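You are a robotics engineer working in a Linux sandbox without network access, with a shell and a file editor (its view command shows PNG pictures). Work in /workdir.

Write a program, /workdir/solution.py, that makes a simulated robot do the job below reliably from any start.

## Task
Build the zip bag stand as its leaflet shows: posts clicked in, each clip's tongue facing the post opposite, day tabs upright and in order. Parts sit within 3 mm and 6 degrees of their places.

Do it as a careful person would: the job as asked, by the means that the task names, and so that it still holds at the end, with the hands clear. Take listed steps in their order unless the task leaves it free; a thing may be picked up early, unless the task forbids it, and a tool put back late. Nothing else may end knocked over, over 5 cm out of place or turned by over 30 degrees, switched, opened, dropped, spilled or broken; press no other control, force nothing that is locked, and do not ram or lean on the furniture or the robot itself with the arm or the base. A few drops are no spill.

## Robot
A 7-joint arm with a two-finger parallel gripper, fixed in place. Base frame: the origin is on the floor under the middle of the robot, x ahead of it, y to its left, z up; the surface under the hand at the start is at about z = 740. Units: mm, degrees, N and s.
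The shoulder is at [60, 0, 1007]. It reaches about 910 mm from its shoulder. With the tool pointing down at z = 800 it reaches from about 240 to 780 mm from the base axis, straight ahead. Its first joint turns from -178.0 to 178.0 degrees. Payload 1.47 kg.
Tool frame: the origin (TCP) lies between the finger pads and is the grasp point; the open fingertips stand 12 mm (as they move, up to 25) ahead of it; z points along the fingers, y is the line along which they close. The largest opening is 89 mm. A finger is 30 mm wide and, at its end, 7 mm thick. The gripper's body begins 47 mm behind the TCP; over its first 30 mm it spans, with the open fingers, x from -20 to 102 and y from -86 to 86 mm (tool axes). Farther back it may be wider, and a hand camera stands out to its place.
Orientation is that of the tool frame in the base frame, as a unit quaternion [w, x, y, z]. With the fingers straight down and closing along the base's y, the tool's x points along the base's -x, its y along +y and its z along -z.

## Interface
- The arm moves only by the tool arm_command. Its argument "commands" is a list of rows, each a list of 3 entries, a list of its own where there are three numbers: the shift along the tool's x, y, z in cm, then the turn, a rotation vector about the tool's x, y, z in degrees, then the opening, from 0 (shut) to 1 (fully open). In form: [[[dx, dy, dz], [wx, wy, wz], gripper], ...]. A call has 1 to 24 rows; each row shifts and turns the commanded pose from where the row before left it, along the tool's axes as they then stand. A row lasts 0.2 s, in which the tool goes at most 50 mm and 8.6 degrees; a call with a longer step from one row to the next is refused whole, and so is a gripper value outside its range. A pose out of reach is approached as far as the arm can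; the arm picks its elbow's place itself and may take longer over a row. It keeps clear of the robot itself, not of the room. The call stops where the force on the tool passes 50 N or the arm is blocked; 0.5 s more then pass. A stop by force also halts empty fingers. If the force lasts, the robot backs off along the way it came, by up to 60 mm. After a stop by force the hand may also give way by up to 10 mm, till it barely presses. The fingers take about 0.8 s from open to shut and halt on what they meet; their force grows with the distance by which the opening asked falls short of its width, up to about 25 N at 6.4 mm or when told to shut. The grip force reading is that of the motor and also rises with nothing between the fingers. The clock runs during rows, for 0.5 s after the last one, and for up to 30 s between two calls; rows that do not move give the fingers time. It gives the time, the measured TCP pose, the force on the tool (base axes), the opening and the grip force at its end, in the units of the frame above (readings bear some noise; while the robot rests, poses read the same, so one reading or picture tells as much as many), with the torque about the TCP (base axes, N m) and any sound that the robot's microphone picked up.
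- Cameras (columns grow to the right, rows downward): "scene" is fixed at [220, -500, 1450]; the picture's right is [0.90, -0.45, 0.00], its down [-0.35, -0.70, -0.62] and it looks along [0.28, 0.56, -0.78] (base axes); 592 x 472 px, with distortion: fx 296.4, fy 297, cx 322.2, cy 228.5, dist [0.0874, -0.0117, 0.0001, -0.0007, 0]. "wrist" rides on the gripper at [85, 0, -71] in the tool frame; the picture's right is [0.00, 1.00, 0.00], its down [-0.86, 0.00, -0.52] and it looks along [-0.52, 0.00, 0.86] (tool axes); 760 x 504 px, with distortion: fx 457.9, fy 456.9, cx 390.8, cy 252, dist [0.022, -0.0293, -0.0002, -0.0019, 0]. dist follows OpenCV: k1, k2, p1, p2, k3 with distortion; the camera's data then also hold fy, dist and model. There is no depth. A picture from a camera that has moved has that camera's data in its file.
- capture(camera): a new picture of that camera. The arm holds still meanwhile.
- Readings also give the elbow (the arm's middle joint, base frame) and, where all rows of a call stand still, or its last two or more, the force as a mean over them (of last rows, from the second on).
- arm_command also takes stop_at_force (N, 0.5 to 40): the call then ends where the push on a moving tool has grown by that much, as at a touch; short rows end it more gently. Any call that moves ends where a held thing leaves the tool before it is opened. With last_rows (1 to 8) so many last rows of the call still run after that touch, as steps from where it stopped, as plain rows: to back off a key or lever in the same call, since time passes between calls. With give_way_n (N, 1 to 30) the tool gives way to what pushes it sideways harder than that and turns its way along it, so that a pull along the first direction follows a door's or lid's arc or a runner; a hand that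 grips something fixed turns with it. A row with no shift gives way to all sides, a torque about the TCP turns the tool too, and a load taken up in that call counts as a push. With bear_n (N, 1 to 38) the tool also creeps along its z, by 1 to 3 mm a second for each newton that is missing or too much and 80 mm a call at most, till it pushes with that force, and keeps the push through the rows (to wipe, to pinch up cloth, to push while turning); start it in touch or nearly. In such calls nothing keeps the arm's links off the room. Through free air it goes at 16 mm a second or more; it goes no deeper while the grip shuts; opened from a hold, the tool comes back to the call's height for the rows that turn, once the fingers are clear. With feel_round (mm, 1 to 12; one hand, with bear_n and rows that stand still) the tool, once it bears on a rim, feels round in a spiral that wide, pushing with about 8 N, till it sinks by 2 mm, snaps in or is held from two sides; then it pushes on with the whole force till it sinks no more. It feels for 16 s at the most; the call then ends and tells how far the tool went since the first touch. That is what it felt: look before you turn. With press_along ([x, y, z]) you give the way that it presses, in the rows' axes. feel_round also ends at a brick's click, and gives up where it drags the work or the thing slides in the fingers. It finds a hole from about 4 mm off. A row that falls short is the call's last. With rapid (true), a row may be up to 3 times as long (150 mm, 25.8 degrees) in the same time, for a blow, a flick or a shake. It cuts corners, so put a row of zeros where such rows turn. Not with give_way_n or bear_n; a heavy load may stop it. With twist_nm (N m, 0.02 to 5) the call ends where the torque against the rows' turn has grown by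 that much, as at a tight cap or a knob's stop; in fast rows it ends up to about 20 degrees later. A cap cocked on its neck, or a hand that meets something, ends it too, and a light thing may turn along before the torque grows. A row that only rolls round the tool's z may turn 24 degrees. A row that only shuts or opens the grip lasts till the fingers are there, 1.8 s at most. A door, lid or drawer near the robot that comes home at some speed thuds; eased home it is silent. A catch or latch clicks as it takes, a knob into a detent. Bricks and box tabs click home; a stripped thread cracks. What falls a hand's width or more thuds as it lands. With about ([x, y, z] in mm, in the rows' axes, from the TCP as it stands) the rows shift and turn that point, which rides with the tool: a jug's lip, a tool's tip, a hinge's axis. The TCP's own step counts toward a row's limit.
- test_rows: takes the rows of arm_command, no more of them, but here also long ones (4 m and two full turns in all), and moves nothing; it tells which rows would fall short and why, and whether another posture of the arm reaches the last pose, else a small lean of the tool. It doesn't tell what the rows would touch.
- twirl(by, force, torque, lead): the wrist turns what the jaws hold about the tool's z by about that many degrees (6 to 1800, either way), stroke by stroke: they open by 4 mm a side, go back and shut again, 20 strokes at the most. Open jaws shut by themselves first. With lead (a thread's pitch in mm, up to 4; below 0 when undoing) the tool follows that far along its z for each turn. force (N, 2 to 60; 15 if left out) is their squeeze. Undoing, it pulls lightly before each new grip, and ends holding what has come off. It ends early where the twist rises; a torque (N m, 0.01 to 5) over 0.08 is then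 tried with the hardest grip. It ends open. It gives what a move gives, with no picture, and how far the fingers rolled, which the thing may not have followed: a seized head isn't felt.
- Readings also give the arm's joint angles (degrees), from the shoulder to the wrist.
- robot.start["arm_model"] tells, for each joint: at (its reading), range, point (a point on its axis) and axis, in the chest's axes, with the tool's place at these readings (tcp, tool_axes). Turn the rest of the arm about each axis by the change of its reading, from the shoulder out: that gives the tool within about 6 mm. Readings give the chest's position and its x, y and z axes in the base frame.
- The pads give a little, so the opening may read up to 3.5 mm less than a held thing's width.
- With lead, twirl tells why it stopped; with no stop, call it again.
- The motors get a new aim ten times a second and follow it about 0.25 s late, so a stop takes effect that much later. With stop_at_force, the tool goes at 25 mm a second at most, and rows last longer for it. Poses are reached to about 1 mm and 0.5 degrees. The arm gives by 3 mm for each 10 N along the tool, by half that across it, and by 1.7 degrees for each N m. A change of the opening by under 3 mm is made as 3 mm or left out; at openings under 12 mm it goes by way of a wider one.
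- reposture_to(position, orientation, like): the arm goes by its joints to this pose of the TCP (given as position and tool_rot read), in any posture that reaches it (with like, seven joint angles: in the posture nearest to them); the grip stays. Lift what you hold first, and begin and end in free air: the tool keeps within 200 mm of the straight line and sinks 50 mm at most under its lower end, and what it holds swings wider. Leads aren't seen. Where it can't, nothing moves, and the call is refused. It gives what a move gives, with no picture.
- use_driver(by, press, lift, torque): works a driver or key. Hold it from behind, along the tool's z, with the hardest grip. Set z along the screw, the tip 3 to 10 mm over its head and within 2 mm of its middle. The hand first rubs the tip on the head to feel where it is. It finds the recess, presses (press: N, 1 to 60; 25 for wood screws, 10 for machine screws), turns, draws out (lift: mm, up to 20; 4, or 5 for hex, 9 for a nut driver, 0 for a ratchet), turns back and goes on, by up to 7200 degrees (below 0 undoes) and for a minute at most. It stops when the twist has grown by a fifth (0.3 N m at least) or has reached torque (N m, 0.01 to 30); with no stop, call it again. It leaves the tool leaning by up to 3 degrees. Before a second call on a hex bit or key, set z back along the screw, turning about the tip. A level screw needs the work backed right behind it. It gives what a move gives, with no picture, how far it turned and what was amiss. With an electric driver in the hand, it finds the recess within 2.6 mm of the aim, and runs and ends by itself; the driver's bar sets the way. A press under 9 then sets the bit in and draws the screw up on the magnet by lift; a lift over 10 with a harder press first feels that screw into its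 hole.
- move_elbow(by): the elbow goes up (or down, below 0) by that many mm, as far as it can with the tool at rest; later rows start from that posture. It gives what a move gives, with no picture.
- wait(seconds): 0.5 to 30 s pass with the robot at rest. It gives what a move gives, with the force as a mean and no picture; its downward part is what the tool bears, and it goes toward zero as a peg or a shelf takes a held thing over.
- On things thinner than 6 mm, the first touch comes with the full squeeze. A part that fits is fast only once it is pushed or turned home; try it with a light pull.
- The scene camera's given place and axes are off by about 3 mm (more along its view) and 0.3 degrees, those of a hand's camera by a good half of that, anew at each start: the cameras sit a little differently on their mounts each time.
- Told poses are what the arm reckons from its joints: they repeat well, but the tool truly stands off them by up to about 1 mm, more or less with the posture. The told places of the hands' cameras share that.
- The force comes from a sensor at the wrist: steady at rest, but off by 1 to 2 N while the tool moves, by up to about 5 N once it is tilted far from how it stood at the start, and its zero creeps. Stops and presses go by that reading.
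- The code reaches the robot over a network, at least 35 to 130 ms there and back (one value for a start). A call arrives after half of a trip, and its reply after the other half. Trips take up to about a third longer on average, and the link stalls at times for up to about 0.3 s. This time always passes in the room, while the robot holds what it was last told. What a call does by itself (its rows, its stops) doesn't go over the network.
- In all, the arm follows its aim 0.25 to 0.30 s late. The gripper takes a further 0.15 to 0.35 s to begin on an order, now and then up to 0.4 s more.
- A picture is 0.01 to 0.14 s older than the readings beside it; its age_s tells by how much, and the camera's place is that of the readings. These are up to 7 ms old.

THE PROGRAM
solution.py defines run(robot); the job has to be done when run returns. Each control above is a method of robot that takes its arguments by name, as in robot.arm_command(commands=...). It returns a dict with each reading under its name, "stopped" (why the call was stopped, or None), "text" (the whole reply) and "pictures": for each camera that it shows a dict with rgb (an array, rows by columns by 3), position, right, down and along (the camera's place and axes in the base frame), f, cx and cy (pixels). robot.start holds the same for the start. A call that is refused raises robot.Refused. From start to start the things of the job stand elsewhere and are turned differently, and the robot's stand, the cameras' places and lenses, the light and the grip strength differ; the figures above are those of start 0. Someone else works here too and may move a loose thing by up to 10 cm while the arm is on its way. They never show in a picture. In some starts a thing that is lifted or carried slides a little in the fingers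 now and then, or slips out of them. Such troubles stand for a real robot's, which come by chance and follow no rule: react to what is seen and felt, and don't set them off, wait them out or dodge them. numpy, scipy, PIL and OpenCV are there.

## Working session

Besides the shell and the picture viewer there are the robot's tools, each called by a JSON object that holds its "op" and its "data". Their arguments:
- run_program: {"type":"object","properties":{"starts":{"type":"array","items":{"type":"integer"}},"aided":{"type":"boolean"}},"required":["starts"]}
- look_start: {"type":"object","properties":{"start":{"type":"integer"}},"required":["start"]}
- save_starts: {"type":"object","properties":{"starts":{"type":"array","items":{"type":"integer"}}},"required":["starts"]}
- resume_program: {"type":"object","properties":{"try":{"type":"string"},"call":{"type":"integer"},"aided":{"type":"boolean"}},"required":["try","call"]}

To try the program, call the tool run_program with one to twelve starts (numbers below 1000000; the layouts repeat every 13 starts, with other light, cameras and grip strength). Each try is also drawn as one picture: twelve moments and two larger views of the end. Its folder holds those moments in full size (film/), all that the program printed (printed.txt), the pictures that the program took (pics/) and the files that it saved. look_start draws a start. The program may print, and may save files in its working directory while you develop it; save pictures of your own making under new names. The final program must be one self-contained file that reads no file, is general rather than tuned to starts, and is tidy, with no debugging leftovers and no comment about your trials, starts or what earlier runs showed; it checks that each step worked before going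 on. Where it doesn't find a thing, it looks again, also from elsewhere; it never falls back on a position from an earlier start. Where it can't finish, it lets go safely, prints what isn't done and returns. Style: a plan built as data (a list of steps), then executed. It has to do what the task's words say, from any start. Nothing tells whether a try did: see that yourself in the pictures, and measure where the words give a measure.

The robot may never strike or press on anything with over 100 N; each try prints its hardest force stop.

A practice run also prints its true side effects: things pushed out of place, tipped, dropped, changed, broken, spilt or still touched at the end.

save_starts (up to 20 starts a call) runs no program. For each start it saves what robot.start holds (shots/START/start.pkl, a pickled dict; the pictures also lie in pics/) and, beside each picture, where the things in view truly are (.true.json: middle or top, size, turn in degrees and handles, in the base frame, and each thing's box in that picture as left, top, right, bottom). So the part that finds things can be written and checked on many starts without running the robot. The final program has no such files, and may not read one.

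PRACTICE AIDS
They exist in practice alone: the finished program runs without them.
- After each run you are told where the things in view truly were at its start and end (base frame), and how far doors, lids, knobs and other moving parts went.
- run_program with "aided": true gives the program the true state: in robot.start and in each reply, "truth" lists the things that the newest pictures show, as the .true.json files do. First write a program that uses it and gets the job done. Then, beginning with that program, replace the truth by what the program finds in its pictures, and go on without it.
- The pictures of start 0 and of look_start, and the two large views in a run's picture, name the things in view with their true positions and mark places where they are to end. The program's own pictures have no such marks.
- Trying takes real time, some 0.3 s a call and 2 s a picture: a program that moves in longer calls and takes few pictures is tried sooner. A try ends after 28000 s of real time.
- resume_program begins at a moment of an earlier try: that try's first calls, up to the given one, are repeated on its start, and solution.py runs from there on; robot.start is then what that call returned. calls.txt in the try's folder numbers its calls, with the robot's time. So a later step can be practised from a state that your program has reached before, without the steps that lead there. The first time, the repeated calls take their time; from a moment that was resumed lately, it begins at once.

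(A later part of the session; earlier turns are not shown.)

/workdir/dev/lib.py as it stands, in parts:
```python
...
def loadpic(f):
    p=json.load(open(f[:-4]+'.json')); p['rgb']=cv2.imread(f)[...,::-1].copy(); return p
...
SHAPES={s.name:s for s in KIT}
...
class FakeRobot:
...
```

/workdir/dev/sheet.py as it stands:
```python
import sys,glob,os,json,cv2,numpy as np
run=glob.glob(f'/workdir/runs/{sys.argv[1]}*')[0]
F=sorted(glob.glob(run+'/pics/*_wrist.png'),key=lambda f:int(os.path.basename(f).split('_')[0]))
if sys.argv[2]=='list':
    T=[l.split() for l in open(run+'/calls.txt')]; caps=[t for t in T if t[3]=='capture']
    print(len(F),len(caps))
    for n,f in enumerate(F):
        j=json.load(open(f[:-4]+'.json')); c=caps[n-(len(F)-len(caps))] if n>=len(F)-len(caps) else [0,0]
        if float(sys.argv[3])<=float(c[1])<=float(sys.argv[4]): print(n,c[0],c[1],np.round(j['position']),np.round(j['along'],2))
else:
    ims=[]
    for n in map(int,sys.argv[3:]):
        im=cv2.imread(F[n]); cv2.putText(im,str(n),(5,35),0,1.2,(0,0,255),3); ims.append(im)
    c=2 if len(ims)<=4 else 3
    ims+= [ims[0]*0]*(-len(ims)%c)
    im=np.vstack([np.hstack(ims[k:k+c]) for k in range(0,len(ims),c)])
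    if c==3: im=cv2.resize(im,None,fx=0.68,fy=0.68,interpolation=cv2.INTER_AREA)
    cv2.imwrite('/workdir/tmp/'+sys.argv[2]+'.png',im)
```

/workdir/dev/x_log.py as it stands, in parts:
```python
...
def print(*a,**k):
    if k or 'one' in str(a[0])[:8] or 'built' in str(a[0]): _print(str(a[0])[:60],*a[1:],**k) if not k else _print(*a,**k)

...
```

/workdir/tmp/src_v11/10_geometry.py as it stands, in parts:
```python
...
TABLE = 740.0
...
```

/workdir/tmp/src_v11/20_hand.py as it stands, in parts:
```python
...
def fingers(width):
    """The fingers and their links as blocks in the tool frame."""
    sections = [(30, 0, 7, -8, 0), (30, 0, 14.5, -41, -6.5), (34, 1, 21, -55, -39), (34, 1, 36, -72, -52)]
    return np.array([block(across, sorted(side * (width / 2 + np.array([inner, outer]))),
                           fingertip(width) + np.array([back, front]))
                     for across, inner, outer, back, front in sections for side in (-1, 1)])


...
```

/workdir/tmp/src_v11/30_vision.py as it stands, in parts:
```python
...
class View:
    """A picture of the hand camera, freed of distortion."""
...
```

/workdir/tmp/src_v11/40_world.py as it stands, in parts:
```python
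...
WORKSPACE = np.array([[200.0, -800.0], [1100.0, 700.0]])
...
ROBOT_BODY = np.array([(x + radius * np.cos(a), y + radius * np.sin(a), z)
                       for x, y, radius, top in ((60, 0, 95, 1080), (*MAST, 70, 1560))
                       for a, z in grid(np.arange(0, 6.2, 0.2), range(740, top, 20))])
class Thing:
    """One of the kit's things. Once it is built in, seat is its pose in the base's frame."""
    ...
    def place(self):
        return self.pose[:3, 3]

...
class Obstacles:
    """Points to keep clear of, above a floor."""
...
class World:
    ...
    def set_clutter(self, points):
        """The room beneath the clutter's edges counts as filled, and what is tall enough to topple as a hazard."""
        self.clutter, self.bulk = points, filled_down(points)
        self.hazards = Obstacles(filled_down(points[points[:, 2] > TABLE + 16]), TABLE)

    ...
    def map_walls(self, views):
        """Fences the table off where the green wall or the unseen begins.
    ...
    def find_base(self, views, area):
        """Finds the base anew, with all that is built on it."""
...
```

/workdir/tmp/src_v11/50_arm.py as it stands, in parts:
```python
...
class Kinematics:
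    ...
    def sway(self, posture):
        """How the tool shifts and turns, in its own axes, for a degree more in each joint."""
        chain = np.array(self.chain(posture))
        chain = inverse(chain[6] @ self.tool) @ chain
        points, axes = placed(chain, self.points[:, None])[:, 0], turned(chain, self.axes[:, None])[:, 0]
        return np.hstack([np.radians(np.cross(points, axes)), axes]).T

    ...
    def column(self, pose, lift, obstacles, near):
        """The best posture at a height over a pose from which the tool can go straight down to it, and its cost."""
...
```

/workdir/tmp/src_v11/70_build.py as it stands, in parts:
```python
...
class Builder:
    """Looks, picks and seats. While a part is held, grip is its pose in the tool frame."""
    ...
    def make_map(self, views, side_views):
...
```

```bash
cd /workdir; python3 dev/sheet.py 035_start152 a 88 89 94 103 110 113 124 128 135; python3 dev/sheet.py 035_start150 b 156 157 158 159 167 179 183 184 187; python3 dev/sheet.py 035_start146 c 129 133; sed -n 296,345p runs/035_start152/calls.txt | tr '\n' ';'; echo; sed -n 376,390p runs/035_start152/calls.txt | tr '\n' ';'; echo;  sed -n 500,536p runs/035_start150/calls.txt | tr '\n' ';'; sed -n 1,60p src/30_vision.py >/dev/null
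```

```text
296 509.0 s arm_command;297 509.9 s arm_command;298 511.1 s arm_command;299 512.3 s arm_command;300 514.3 s arm_command;301 514.3 s capture;302 517.9 s arm_command;303 548.2 s arm_command;304 550.5 s reposture_to;305 552.7 s reposture_to;306 557.9 s arm_command;307 559.8 s arm_command;308 560.8 s arm_command;309 561.8 s arm_command;310 565.8 s arm_command;311 566.8 s arm_command;312 570.7 s arm_command;313 572.8 s reposture_to;314 572.9 s capture;315 574.5 s reposture_to;316 574.6 s capture;317 575.5 s reposture_to;318 575.6 s capture;319 576.9 s reposture_to;320 578.9 s reposture_to;321 579.0 s capture;322 580.3 s reposture_to;323 580.4 s capture;324 581.7 s reposture_to;325 581.7 s capture;326 583.0 s reposture_to;327 583.1 s capture;328 584.2 s reposture_to;329 584.2 s capture;330 585.3 s reposture_to;331 585.4 s capture;332 619.2 s reposture_to;333 624.4 s arm_command;334 626.9 s arm_command;335 627.9 s arm_command;336 628.8 s arm_command;337 632.8 s arm_command;338 633.9 s arm_command;339 637.9 s arm_command;340 641.0 s reposture_to;341 641.0 s capture;342 642.5 s reposture_to;343 642.5 s capture;344 643.5 s reposture_to;345 643.6 s capture;
376 676.9 s reposture_to;377 677.0 s capture;378 708.7 s reposture_to;379 713.9 s arm_command;380 716.5 s arm_command;381 717.5 s arm_command;382 718.5 s arm_command;383 723.9 s arm_command;384 727.8 s arm_command;385 728.8 s arm_command;386 732.8 s arm_command;387 735.5 s reposture_to;388 735.5 s capture;389 736.6 s reposture_to;390 736.7 s capture;
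500 929.1 s capture;501 931.9 s reposture_to;502 934.5 s reposture_to;503 936.9 s reposture_to;504 937.9 s reposture_to;505 941.3 s arm_command;506 941.4 s capture;507 942.3 s arm_command;508 945.5 s arm_command;509 948.2 s arm_command;510 949.2 s arm_command;511 950.4 s arm_command;512 951.6 s arm_command;513 953.6 s arm_command;514 953.7 s capture;515 957.3 s arm_command;516 979.9 s arm_command;517 981.8 s reposture_to;518 983.3 s reposture_to;519 984.9 s arm_command;520 985.1 s capture;521 986.1 s arm_command;522 991.3 s arm_command;523 993.1 s arm_command;524 994.3 s arm_command;525 998.0 s arm_command;526 998.0 s capture;527 999.7 s arm_command;528 1002.8 s reposture_to;529 1006.7 s reposture_to;530 1010.7 s reposture_to;531 1011.7 s arm_command;532 1012.5 s arm_command;533 1015.2 s reposture_to;534 1017.5 s reposture_to;535 1017.6 s capture;536 1022.8 s reposture_to;
```

View /workdir/tmp/a.png

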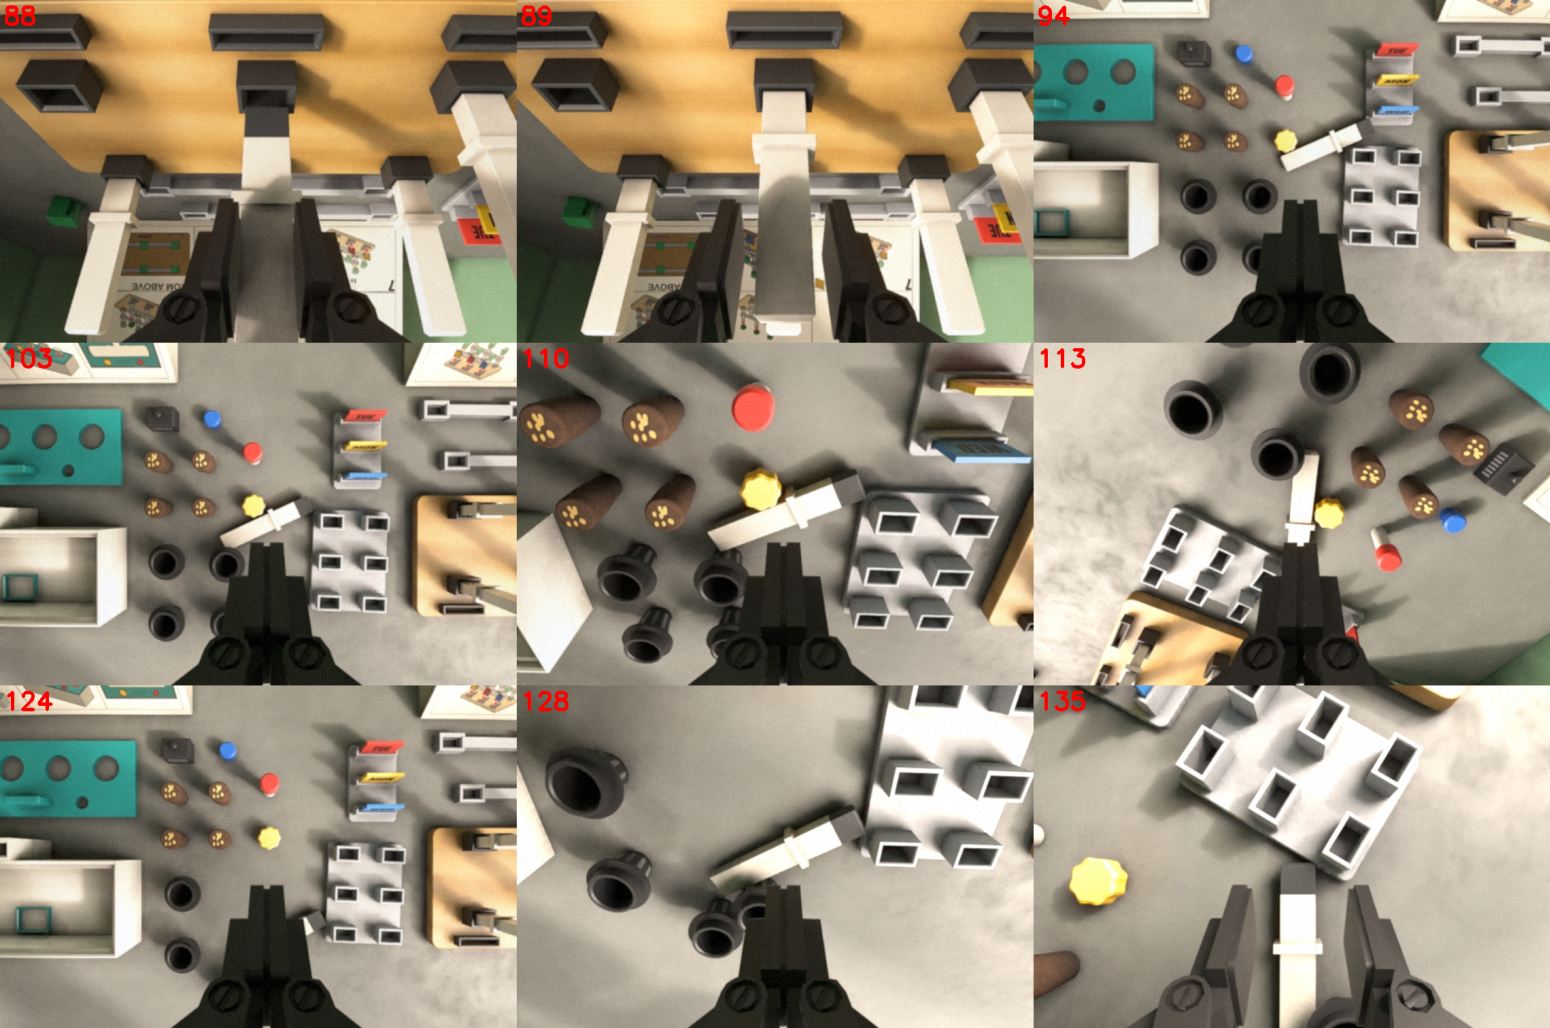

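View /workdir/tmp/b.png

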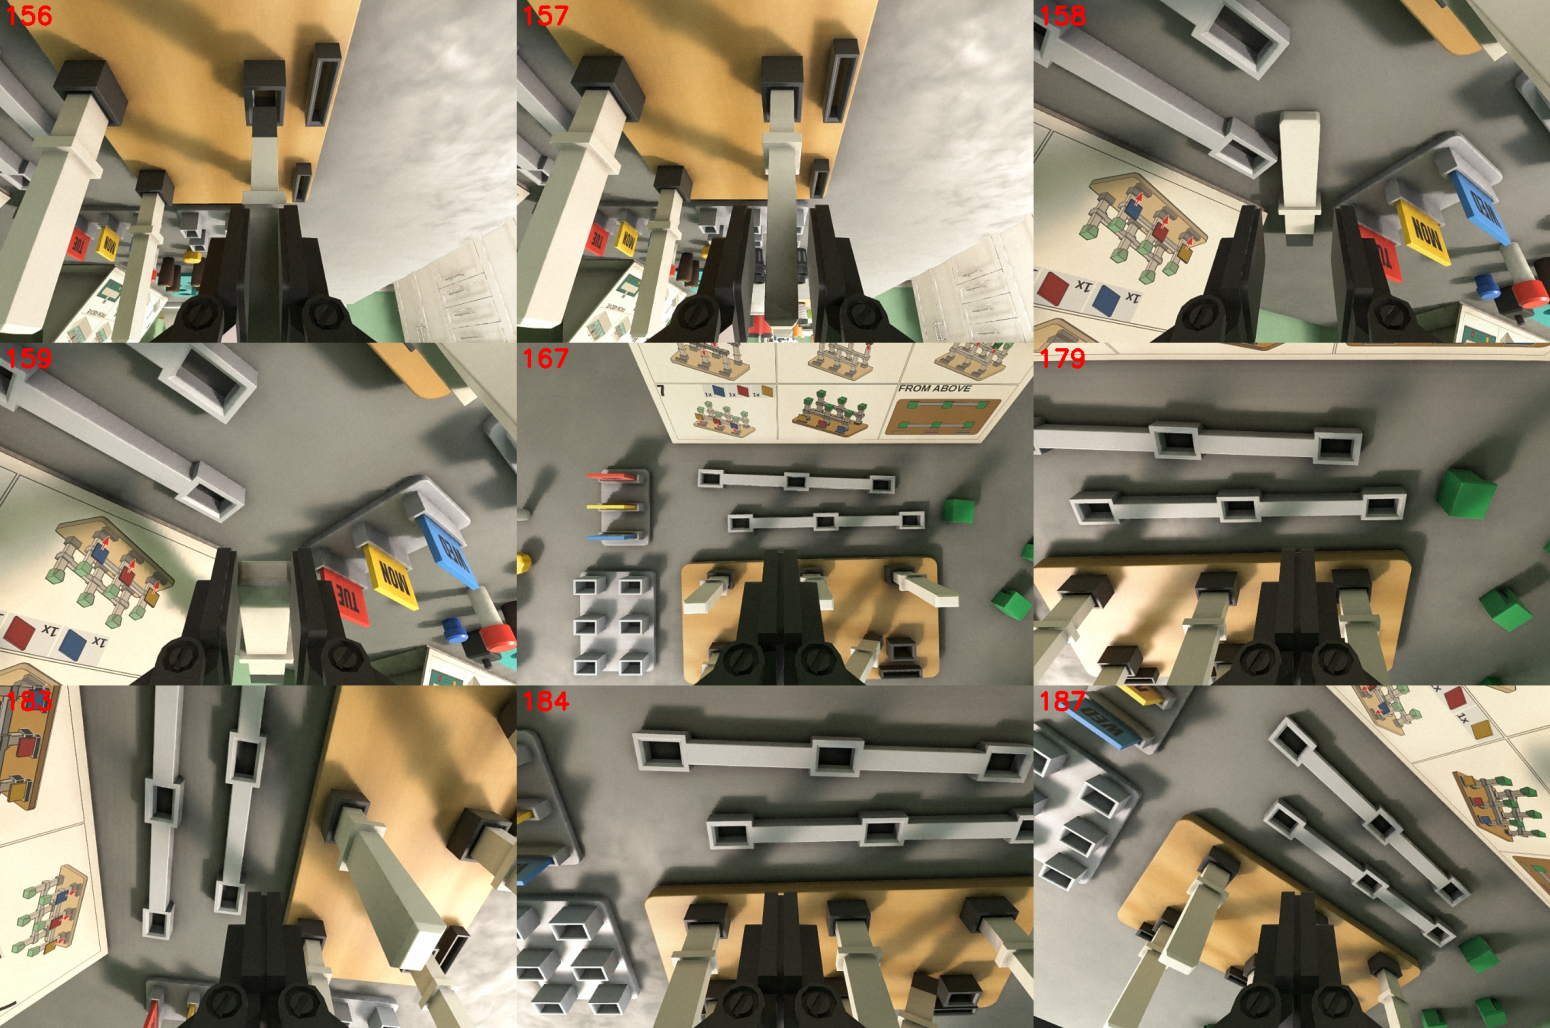

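View /workdir/tmp/c.png

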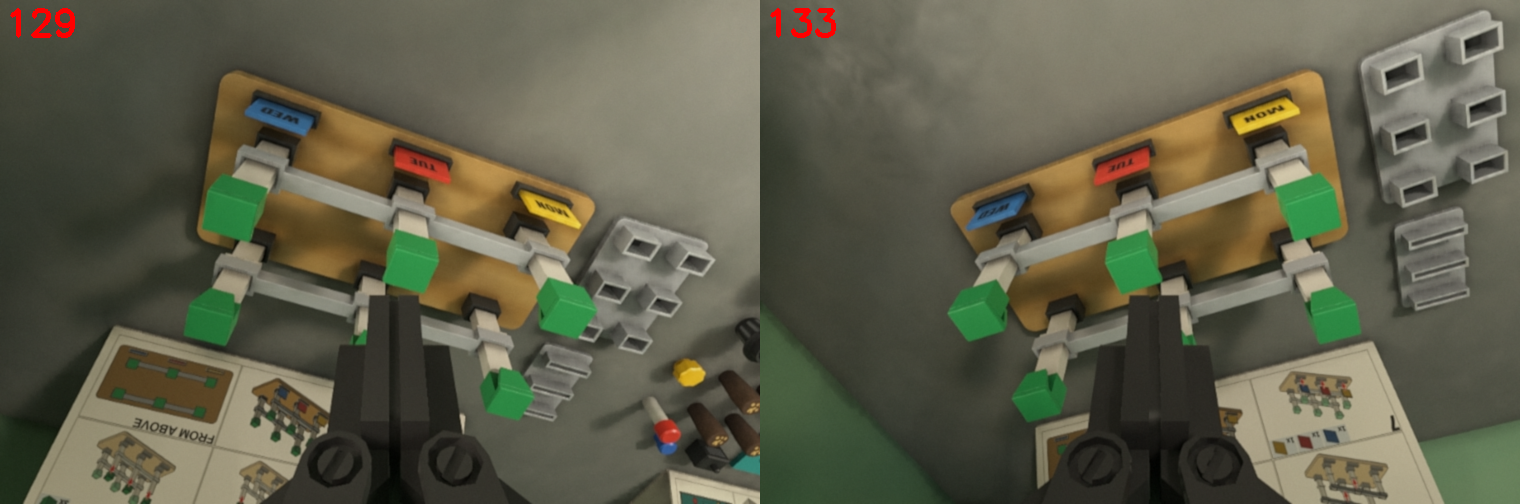

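```bash
cd /workdir; python3 dev/sheet.py 035_start150 b 160 161 164 165 169 170 172 173 177; python3 dev/sheet.py 035_start150 list 1100 1330 | awk '{print $1,$3,$4,$5,$6,$7}' | tr '\n' ';'; sed -n '/^def edge_cloud/,/^def [a-z]/p' src/30_vision.py; cat dev/lib.py | head -70
```

```text
472     ;188 1100.5 [ 812. -104. 1025.];189 1102.9 [ 608. -139. 1025.];190 1106.5 [ 522. -206. 1014.];191 1109.0 [ 662. -286. 1014.];192 1111.4 [ 765. -163. 1014.];193 1113.8 [ 661. -40. 1014.];194 1116.9 [ 522. -120. 1014.];195 1119.0 [ 559. -24. 1076.];196 1121.5 [ 762. -60. 1074.];197 1123.8 [ 762. -266. 1075.];198 1126.2 [ 559. -302. 1075.];199 1132.8 [ 442. -288. 1170.];200 1134.3 [ 438. -160. 1170.];201 1145.7 [ 454. -73. 1170.];202 1146.9 [ 543. -43. 1169.];203 1154.9 [ 528. -170. 1170.];204 1156.8 [ 524. -264. 1169.];205 1158.1 [ 634. -278. 1170.];206 1159.4 [ 667. -164. 1170.];207 1160.7 [ 669. -42. 1169.];208 1170.8 [ 442. -162. 1040.];209 1173.4 [ 580. -241. 1040.];210 1175.8 [ 684. -118. 1041.];211 1178.2 [ 581. 6. 1040.];212 1181.7 [ 442. -75. 1040.];213 1185.2 [ 479. 21. 1101.];214 1187.7 [ 682. -15. 1101.];215 1190.0 [ 682. -221. 1101.];216 1192.4 [ 478. -257. 1102.];217 1196.4 [ 520. -214. 1017.];218 1198.9 [ 659. -294. 1016.];219 1201.3 [ 762. -172. 1017.];220 1203.8 [ 659. -48. 1016.];221 1206.8 [ 519. -128. 1016.];222 1208.9 [ 557. -32. 1078.];223 1211.4 [ 760. -68. 1076.];224 1213.8 [ 759. -274. 1077.];225 1216.2 [ 556. -310. 1078.];226 1220.3 [ 517. -103. 1005.];227 1228.1 [ 517. -18. 1005.];228 1229.9 [ 554. 78. 1066.];229 1232.3 [ 757. 42. 1066.];230 1234.7 [ 757. -164. 1067.];231 1237.1 [ 555. -199. 1067.];232 1241.5 [ 501. -357. 964.];233 1247.1 [ 743. -316. 963.];234 1249.6 [ 639. -192. 964.];235 1255.5 [ 500. -274. 964.];236 1262.3 [ 538. -177. 1025.];237 1264.8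 [ 740. -214. 1024.];238 1272.1 [ 441. -328. 1170.];239 1273.3 [ 418. -336. 1169.];240 1274.8 [ 448. -335. 1170.];241 1276.5 [ 432. -235. 1170.];242 1279.6 [ 440. -109. 1170.];243 1317.3 [ 432. 152. 1170.];244 1318.5 [ 417. 224. 1170.];245 1319.6 [ 424. 216. 1170.];246 1320.8 [ 489. 221. 1170.];247 1322.0 [ 509. 238. 1170.];248 1324.0 [ 549. 139. 1170.];249 1325.7 [ 550. 25. 1169.];250 1327.1 [ 543. -82. 1170.];def edge_cloud(views):
    """The points in space at which several views agree on an edge."""
    found = []
    for index, view in enumerate(views):
        others = sorted((other for other in views if np.linalg.norm(other.eye - view.eye) > 40),
                        key=lambda other: np.linalg.norm(other.eye - view.eye))[:11]
        pixels, headings = view.edges()
        some = np.random.default_rng(index).permutation(len(pixels))[:4500]
        rays, headings = view.rays(pixels[some]), np.float32(unit(headings[some]))
        steep = rays[:, 2] < -0.5
        rays, headings = rays[steep] / -rays[steep, 2:], headings[steep]
        if len(others) < 3 or not len(rays):
            continue
        nearness = np.linspace(1, 2.1, 130, dtype=np.float32) / np.float32(view.eye[2] - TABLE + 6)
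        agreement, witnesses = np.zeros((2, len(rays), len(nearness)), np.float32)
        for other in others:
            start, way = np.float32(other.matrix @ np.r_[view.eye, 1]), np.float32(rays @ other.matrix[:, :3].T)
            u, v, w = (way[:, k, None] + start[k] * nearness for k in range(3))
            spots = np.dstack([u, v]) / np.maximum(w, 1e-3)[..., None]
            bearing = 2 * np.arctan2(*(other.eye - view.eye)[1::-1])
            crosswise = np.float32(np.sqrt(0.51 + 0.49 * headings @ [[np.cos(bearing)], [np.sin(bearing)]]))
            field, weight = np.float32(lookup(other.field, spots, 128)) - 128, lookup(other.clear, spots) * crosswise
            likeness = field[..., 0] * headings[:, :1] + field[..., 1] * headings[:, 1:]
            agreement += weight * np.clip(likeness / 100, 0, 1)
            witnesses += weight
        score = agreement / (witnesses + 1)
        best = score.argmax(1)
        rival = np.where(np.abs(np.arange(len(nearness)) - best[:, None]) > 5, score, 0).max(1)
        sure = (score.max(1) > 0.6) & (score.max(1) - rival > 0.14)
        found.append(np.c_[view.eye + rays[sure] / nearness[best[sure], None], np.full(sure.sum(), index)])
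    points = np.vstack(found + [np.zeros((0, 4))])
    distances, neighbours = cKDTree(points[:, :3]).query(points[:, :3], 8, distance_upper_bound=4)
    seconded = (np.isfinite(distances) & (np.r_[points[:, 3], 0][neighbours] != points[:, 3:])).sum(1) >= 2
    return points[seconded, :3]


def strays(shape, cloud, count):
import sys,glob,json,pickle,time,os
os.environ.setdefault('OMP_NUM_THREADS','1'); os.environ.setdefault('OPENBLAS_NUM_THREADS','1')
sys.path.insert(0,'/workdir/dev')
for _f in sorted(glob.glob('/workdir/src/*.py')): exec(compile(open(_f).read(),_f,'exec'))
from util import grid as tile, zoom
np.set_printoptions(suppress=True,linewidth=170,precision=2)
BY={0:-150,1:-50,2:-250,3:-250,4:-150,5:-250,6:-150,7:-50,8:-150,9:-150,10:-150,11:-100,12:-50}
MOUNTS_=json.load(open('/workdir/dev/mounts.json'))
def runname(i): return '004_start0' if i==0 else f'005_start{i}'
def loadpic(f):
    p=json.load(open(f[:-4]+'.json')); p['rgb']=cv2.imread(f)[...,::-1].copy(); return p
def runviews(i,cal=True):
    m=twist(np.array(MOUNTS_[str(i)])) if cal else SAME
    return [View(loadpic(f),88.8,m) for f in sorted(glob.glob(f'/workdir/runs/{runname(i)}/pics/*_wrist.png'))[1:]]
def truthof(i): return json.load(open(f'/workdir/runs/{runname(i)}/truth.json'))
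def wire(im,view,solids,col=(0,0,255)):
    for c in solids:
        uv=view.project(c)
        for f in FACES: cv2.polylines(im,[np.int32(uv[f]*16)],True,col,1,cv2.LINE_AA,4)
    return im
def dots(im,view,shape,pose,others=NO_SOLIDS,col=(0,0,255)):
    s,o=visible_edges(shape,pose,view,others)
    for u,k in zip(view.project(placed(pose,shape.edges[s])),o): cv2.circle(im,tuple(np.int32(u*16)),12,col if k else (255,255,0),-1,cv2.LINE_AA,4)
    return im
def bgr(v): return v.rgb[...,::-1].copy()
def yawof(T): return np.degrees(np.arctan2(T[1,0],T[0,0]))
SHAPES={s.name:s for s in KIT}
TRUE={'post':'white post','rail':'grey rail','clip':'green bag clip','MON tab':'yellow day','TUE tab':'red day','WED tab':'blue day'}
def loadworld(run):
    d=pickle.load(open(f'/workdir/runs/{run}/world.pkl','rb')); w=World(); w.things=[Thing(SHAPES[n],p) for n,p in d['things']]
    w.set_clutter(d['clutter']); w.walls,w.floor=d['walls'],TABLE; return w,d
def drawworld(w,s=0.8,extra=()):
    im=np.full((int(900*s),int(1400*s),3),255,np.uint8)
    uv=lambda p:np.int32(np.stack([(650-p[...,1])*s,(1100-p[...,0])*s],-1))
    def pts(p,c):
        u=uv(p); ok=(u>=0).all(1)&(u<[im.shape[1],im.shape[0]]).all(1); im[u[ok,1],u[ok,0]]=c[ok] if np.ndim(c)>1 else c
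    pts(w.walls,(0,160,0))
    c=w.clutter[np.argsort(w.clutter[:,2])]
    if len(c):
        col=cv2.applyColorMap(np.uint8(np.clip((c[:,2]-740)*2,0,255))[None],cv2.COLORMAP_JET)[0]
        for d in ([0,0,0],[1.3,0,0],[0,1.3,0],[1.3,1.3,0]): pts(c+d,col)
    for t in w.things:
        for b in t.solids: cv2.polylines(im,[cv2.convexHull(uv(b))],True,(0,0,0) if t.shape in(BASE,RACK,HOLDER) else (200,0,200),1)
    for sol,col in extra:
        for b in sol: cv2.polylines(im,[cv2.convexHull(uv(b))],True,col,1)
    return im
def compare(w,TR):
    out=[]
    for t in w.things:
        if t.shape.name in TRUE:
            c=[x for x in TR if TRUE[t.shape.name] in x['name']]
            x=min(c,key=lambda x:np.linalg.norm(t.place-x['centre']),default=None)
            if x is None or np.linalg.norm(t.place-x['centre'])>15: out.append(f'{t.shape.name} UNMATCHED {t.place.round()}'); continue
            e=t.place-x['centre']; dy=(yawof(t.pose)-x['yaw']+180)%360-180
            if not(t.shape is CLIP or (t.shape is POST and x['tilt']>45)): dy=(dy+90)%180-90
            if np.abs(e).max()>3 or abs(dy)>2 or abs(np.degrees(np.arccos(t.pose[2,2]))-x['tilt'])%177>3: out.append(f"{t.shape.name} at {x['centre']} err {e.round(1)} yaw {dy:.1f} tilt {np.degrees(np.arccos(t.pose[2,2])):.1f}/{x['tilt']}")
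    for x in TR:
        if any(v in x['name'] for v in TRUE.values()) and min(np.linalg.norm(t.place-x['centre']) for t in w.things)>15: out.append(f"MISSED {x['name']} {x['centre']} tilt {x['tilt']}")
    return out
def startof(i): return pickle.load(open(f'/workdir/shots/{i}/start.pkl','rb'))
class FakeRobot:
    class Refused(Exception): pass
    def __init__(s,i): s.start=startof(i)
def surveyviews(run,K):
    V=[]; q=K.zero; ob=Obstacles(ROBOT_BODY,0)
    for f in sorted(glob.glob(f'/workdir/runs/{run}/pics/*_wrist.png'))[1:]:
        v=View(loadpic(f),fingers(0),np.zeros((6,7)),np.zeros(13)); p=K.column(v.told,0,ob,q)[0]; q=q if p is None else p; v.sway=K.sway(q); V.append(v)
    return V
def saveworld(i,b): pickle.dump(dict(things=[(t.shape.name,t.pose) for t in b.world.things],clutter=b.world.clutter,walls=b.world.walls,errors=b.arm.errors),open(f'/workdir/tmp/world{i}.pkl','wb'))
def offworld(i):
```

View /workdir/tmp/b.png

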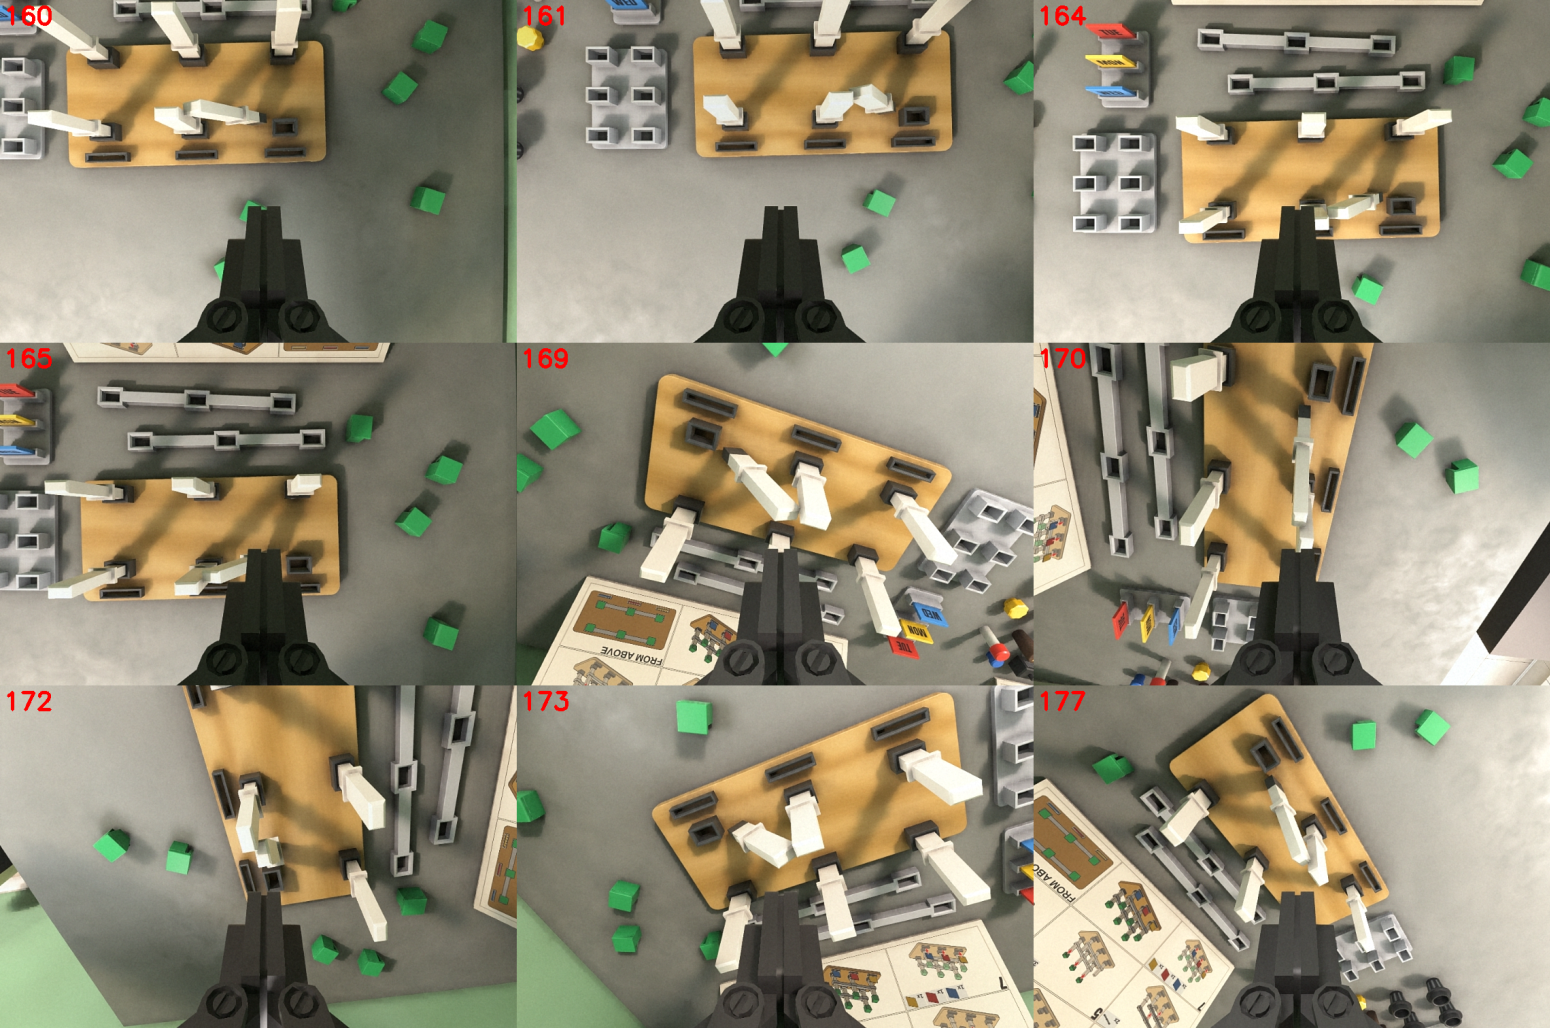

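View /workdir/runs/035_start150/film/11_1973s.png

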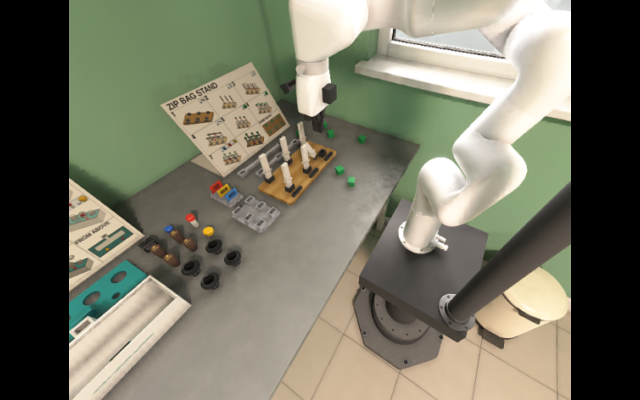

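{"op": "save_starts", "data": {"starts": [150,152]}}

```text
shots/150: start.pkl, pics/000_scene.true.json, pics/000_wrist.true.json
shots/152: start.pkl, pics/000_scene.true.json, pics/000_wrist.true.json
```

```bash
cd /workdir; sed -n '/^def strays/,$p' src/30_vision.py; sed -n '/^def fit/,/^def /p' src/30_vision.py;  sed -n '/^def outside/,/^def /p' src/10_geometry.py; sed -n '/^POST\b/,/^$/p' src/10_geometry.py; sed -n 70,90p dev/lib.py; python3 dev/sheet.py 035_start152 list 0 110 | awk '{print $1,$6}' | tr '\n' ';'; python3 dev/sheet.py 035_start150 list 0 110 | awk '{print $1,$6}' | tr '\n' ';'; nproc
```

```text
def strays(shape, cloud, count):
    """Likely poses of a shape that may lie anyhow, by how well its upper edges run through a cloud; best first."""
    chance, tree = np.random.default_rng(0), cKDTree(cloud)

    def nearness(points):
        return np.maximum(0, 1 - (tree.query(points, distance_upper_bound=4)[0] / 4) ** 2)

    def along(origins, ways):
        across = unit(np.cross(ways, chance.normal(size=ways.shape)))
        return frame(origins, np.stack([ways, across, np.cross(ways, across)], -1))

    def best(poses, samples, kept):
        some = np.linspace(0, len(shape.edges) - 1, samples).astype(int)
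        poses = poses[placed(poses, shape.edges[some])[..., 2].min(1) > TABLE - 4]
        upper = (shape.sides[some] @ poses[:, None, 2, :3, None]).max((2, 3)) > 0.3
        return poses[np.argsort(-(nearness(placed(poses, shape.edges[some])) * upper).sum(1))[:kept]]

    def distinct(poses, kept):
        chosen = []
        while len(poses) and len(chosen) < kept:
            chosen.append(poses[0])
            corners = placed(poses, shape.corners)
            poses = poses[np.linalg.norm(corners - corners[0], axis=2).max(1) > 8]
        return chosen

    lines = cloud[chance.integers(len(cloud), size=(150000, 2))]
    lengths = np.linalg.norm(lines[:, 1] - lines[:, 0], axis=1)
    lines = lines[(lengths > min(0.6 * shape.radius, 30)) & (lengths < 1.6 * shape.radius)]
    lines = lines[nearness(np.linspace(lines[:, 0], lines[:, 1], 6, axis=1)[:, 1:-1]).min(1, initial=1) > 0.7]
    if not len(lines):
        return []
    lines, samples = lines[chance.integers(len(lines), size=30000)], chance.integers(len(shape.edges), size=30000)
    poses = (along(lines.mean(1), unit(lines[:, 1] - lines[:, 0]))
             @ inverse(along(shape.edges[samples], shape.tangents[samples])))
    polished = []
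    for pose in distinct(best(best(poses, 24, 1500), 90, 300), 4 * count):
        for size in (3, 2, 1.3, 0.8):
            nudges = chance.normal(0, size, (60, 6)) * np.repeat([0.7, 40 / shape.radius], 3)
            nudges[0] = 0
            pose = np.vstack([best(pose @ twist(nudges), 90, 1), pose[None]])[0]
        polished.append(pose)
    return distinct(best(np.array(polished), 150, 4 * count), count) if polished else []
def fit(shape, pose, views, others=NO_SOLIDS, spread=RESTING, axes=np.eye(3), reaches=(4, 2.5, 1.5, 1)):
    """Moves a pose till the shape's edges lie on the pictures' edges.

    spread is how far it is expected to shift along the axes and turn about them. The match's support
    is the share of the shape's outline that the pictures confirm, with its short edges counting for more.
    """
    change = np.zeros(6)
    for stage, reach in enumerate(reaches):
        if stage % 2 == 0:
            seen = sightings(shape, pose, views, others)
        if not seen:
            return Match(pose, 0.0)
        rows = []
        for view, shown, outline in seen:
            points = placed(pose, shape.edges[shown])
            offsets, weights, slopes = view.compare(points, turned(pose, shape.tangents[shown]), reach)
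            rows.append((levers(slopes, points, frame(pose[:3, 3], axes)), offsets, weights, outline, shown))
        slopes, offsets, weights, outline, shown = (np.concatenate(column) for column in zip(*rows))
        step = robust_step(slopes, offsets, weights * np.where(outline, 1, 0.5), 0.45 * reach, change, spread)
        pose, change = moved(pose, step, axes), change + step
    hits = (np.abs(offsets - slopes @ step) < 1.2) & (weights > 0)
    direction = np.abs(shape.tangents[shown]).argmax(1)
    counts, confirmed = np.bincount(direction, outline), np.bincount(direction, outline & hits)
    return Match(pose, np.average(confirmed / (counts + 1), weights=np.sqrt(counts)))


def calibrate(things, views, errors, reaches):
def outside(points, solids):
    """How far points lie outside the nearest block; below zero they are inside."""
    normals, offsets = planes(solids)
    heights = points.reshape(-1, 3) @ normals.reshape(-1, 3).T - offsets.ravel()
    return heights.reshape(points.shape[:-1] + offsets.shape).max(-1).min(-1, initial=1e3)


def hidden(eye, points, solids):
POST = Shape("post", "white", [POST_FOOT, block(22, 12, (-45, 65)), block(30, 18, (-15, -9))], dark=[POST_FOOT],
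             twins=[HALF_TURN], doubles=[spin(Y, 180)], rests=[spin(X, 92.3), SAME, spin(Y, 93.1)],
             grips=[(0, 22), (1, 12)], seam=True)
RAIL = Shape("rail", "grey",
             [block(33.6, 23.6, 14, at) for at in RINGS] + [block(81.4, 14, 14, (x, 0, 0)) for x in (-57.5, 57.5)],
             holes=[block(24.6, 14.6, 14, at) for at in RINGS], twins=[HALF_TURN, spin(X, 180), spin(Y, 180)],
             rests=[SAME, spin(X, 45)], grips=[(1, 14), (1, 23.6), (2, 14)])
CLIP = Shape("clip", "green", [block(28.7, 26.6, (9.5, 13.5)), block(28.7, (-5.4, 13.3), (-13.5, 9.5)),
                               block(28, (-13.3, -8.4), (-11.5, 9.5), foot=16.5)],
             holes=[block(23.5, 13.5, (-13.5, 9.5), (0, 3.95, 0))],
             doubles=[frame(axes=axes) for axes in Rotation.create_group("O").as_matrix() if np.trace(axes) < 2.9],
             rests=[SAME, spin(X, 180), spin(X, 90), spin(X, -90), spin(Y, 90), spin(Y, -90)],
             grips=[(0, 28.7), (1, 26.6), (2, 27)], seam=True)
TABS = MON, TUE, WED = [
    Shape(f"{day} tab", tint, [block(44.7, 4, 46)], dark=LETTERING, twins=[HALF_TURN], doubles=TAB_LEANS,
          rests=[SAME, spin(X, -90)], grips=[(0, 44.7), (1, 4), (2, 46)])
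    for day, tint in (("MON", "yellow"), ("TUE", "red"), ("WED", "blue"))]
def offworld(i):
    d=pickle.load(open(f'/workdir/tmp/world{i}.pkl','rb')); b=Builder(FakeRobot(i)); w=b.world; w.things=[Thing(SHAPES[n],p) for n,p in d['things']]
    w.set_clutter(d['clutter']); w.walls,w.floor=d['walls'],TABLE; b.arm.errors=d['errors']; return b
def runworld(run,name,i=None):
    d=pickle.load(open(f'/workdir/runs/{run}/w_{name}.pkl','rb')); b=Builder(FakeRobot(int(run.split('start')[1])%13)); w=b.world
    for n,p,s in d['things']:
        t=Thing(SHAPES[n],p); t.seat=s; w.things.append(t)
    w.set_clutter(d['clutter']); w.walls,w.floor=d['walls'],TABLE; b.arm.errors=d['errors']; b.done={k:w.things[v] for k,v in d['done'].items()}
    b.arm.reading=dict(b.arm.reading); b.arm.reading['joint angles']=d['joints']; return b
def runpics(run):
    F=sorted(glob.glob(f'/workdir/runs/{run}/pics/*_wrist.png'),key=lambda f:int(os.path.basename(f).split('_')[0]))
    C={c['pic']:c for c in map(json.loads,open(f'/workdir/runs/{run}/caps.jsonl'))}
    err=pickle.load(open(f'/workdir/runs/{run}/w_end.pkl','rb'))['errors']; K=Kinematics(startof(int(run.split('start')[1])%13))
    def get(n):
        v=View(loadpic(F[n]),fingers(C[n]['width']),K.sway(np.array(C[n]['joints'])),err); v.truth=C[n]['truth']; v.raw=loadpic(F[n])['rgb']; return v
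    return get
def overlay(v,shape,pose,half=110,z=4,others=NO_SOLIDS):
    c=np.int32(v.project(pose[:3,3])); im=cv2.copyMakeBorder(bgr(v),half,half,half,half,cv2.BORDER_CONSTANT)[c[1]:c[1]+2*half,c[0]:c[0]+2*half]
    im=cv2.resize(im,None,fx=z,fy=z,interpolation=cv2.INTER_CUBIC)
    for _,shown,outline in sightings(shape,pose,[v],others):
        for u,k in zip(v.project(placed(pose,shape.edges[shown])),outline): cv2.circle(im,tuple(np.int32(((u-c+half)+0.5)*z)),2,(0,0,255) if k else (255,0,255),-1)
201 ;0 -244.;1 -291.;2 -182.;3 -22.;4 298.;5 299.;6 186.;7 82.;8 -43.;9 -177.;10 -274.;11 -286.;12 -138.;13 -33.;14 75.;15 208.;16 311.;17 337.;18 193.;19 74.;20 -46.;21 -142.;22 -273.;23 -429.;24 -412.;25 -420.;26 -376.;27 -431.;28 -419.;29 -413.;30 -439.;31 -233.;32 -140.;33 -57.;34 98.;35 219.;36 268.;37 -305.;38 -333.;472 ;0 37.;1 -290.;2 -181.;3 -22.;4 298.;5 298.;6 185.;7 81.;8 -44.;9 -177.;10 -274.;11 -285.;12 -139.;13 -33.;14 73.;15 208.;16 311.;17 336.;18 194.;19 72.;20 -48.;21 -144.;22 -275.;23 -278.;24 -288.;25 -294.;26 -295.;27 -279.;28 -295.;29 -290.;30 -285.;31 -233.;32 -141.;33 -59.;34 99.;35 220.;36 269.;2
```

```bash
cd /workdir/dev; cat > t50.py <<'E'
"""Rebuilds the survey's world of a clean run."""
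from lib import *
def setup(run,i):
    b=Builder(FakeRobot(i)); K=b.arm.kinematics
    F=sorted(glob.glob(f'/workdir/runs/{run}/pics/*_wrist.png'),key=lambda f:int(os.path.basename(f).split('_')[0]))
    ob=Obstacles(ROBOT_BODY,0); st={'q':K.zero}
    def get(n):
        v=View(loadpic(F[n]),fingers(0),np.zeros((6,7)),np.zeros(13)); p=K.column(v.told,0,ob,st['q'])[0]; st['q']=st['q'] if p is None else p
        return View(loadpic(F[n]),fingers(0),K.sway(st['q']),b.arm.errors)
    return b,get,F
def load(run,i):
    b,get,F=setup(run,i); d=pickle.load(open(f'/workdir/tmp/rw{i}.pkl','rb')); w=b.world
    w.things=[Thing(SHAPES[n],p) for n,p in d['things']]; w.set_clutter(d['clutter']); w.walls,w.floor,w.scenery=d['walls'],TABLE,d['scenery']; b.arm.errors=d['errors']
    return b,get,F
if __name__=='__main__':
    run=sys.argv[1]; i=int(run.split('start')[1]); b,get,F=setup(run,i); w=b.world
    Z_=[json.load(open(f[:-4]+'.json')) for f in F[:50]]
    n=next(k for k in range(1,50) if abs(Z_[k]['position'][2]-1170)>8); m=n
    while Z_[m]['position'][2]>1050 and m<n+4: m+=1
    V=[get(k) for k in range(1,n)]; S=[get(k) for k in range(n,m)]; print(n,m)
    w.map_walls(V); print(w.find_base(V,WORKSPACE)); b.make_map(V,S)
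    pickle.dump(dict(things=[(t.shape.name,t.pose) for t in w.things],clutter=w.clutter,walls=w.walls,scenery=w.scenery,errors=b.arm.errors),open(f'/workdir/tmp/rw{i}.pkl','wb'))
    for t in w.things: print(t.shape.name,t.place.round())
E
(python3 t50.py 035_start150 > ../tmp/o150.txt 2>&1 &  python3 t50.py 035_start152 > ../tmp/o152.txt 2>&1; wait); cat ../tmp/o150.txt ../tmp/o152.txt | tr '\n' ';'
```

```text
37 41;True;base [594. -50. 740.];post rack [580. 205. 740.];rail [770. -38. 748.];rail [716. -77. 748.];post [412. 226. 748.];post [400.  67. 749.];post [565. 292. 749.];post [703. 117. 805.];post [782. 129. 749.];post [720. 285. 749.];clip [ 730. -254.  754.];clip [ 606. -327.  753.];clip [ 456. -365.  753.];clip [ 675. -367.  754.];clip [366. -99. 753.];clip [ 440. -132.  753.];MON tab [735. 195. 769.];TUE tab [773. 195. 770.];WED tab [697. 195. 770.];tab holder [735. 195. 741.];37 41;True;base [ 593. -149.  740.];post rack [585. 107. 740.];rail [ 788. -122.  748.];rail [ 720. -150.  748.];post [ 407. -151.  749.];post [423.  86. 749.];post [700.  16. 751.];post [654. 178. 751.];post [527. 184. 750.];post [387.  44. 749.];clip [ 774. -388.  755.];clip [ 692. -473.  755.];clip [ 417. -244.  754.];clip [ 610. -418.  754.];clip [ 425. -320.  754.];clip [ 451. -482.  754.];MON tab [734.  96. 770.];TUE tab [773.  96. 770.];WED tab [697.  96. 770.];tab holder [735.  95. 741.];
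```

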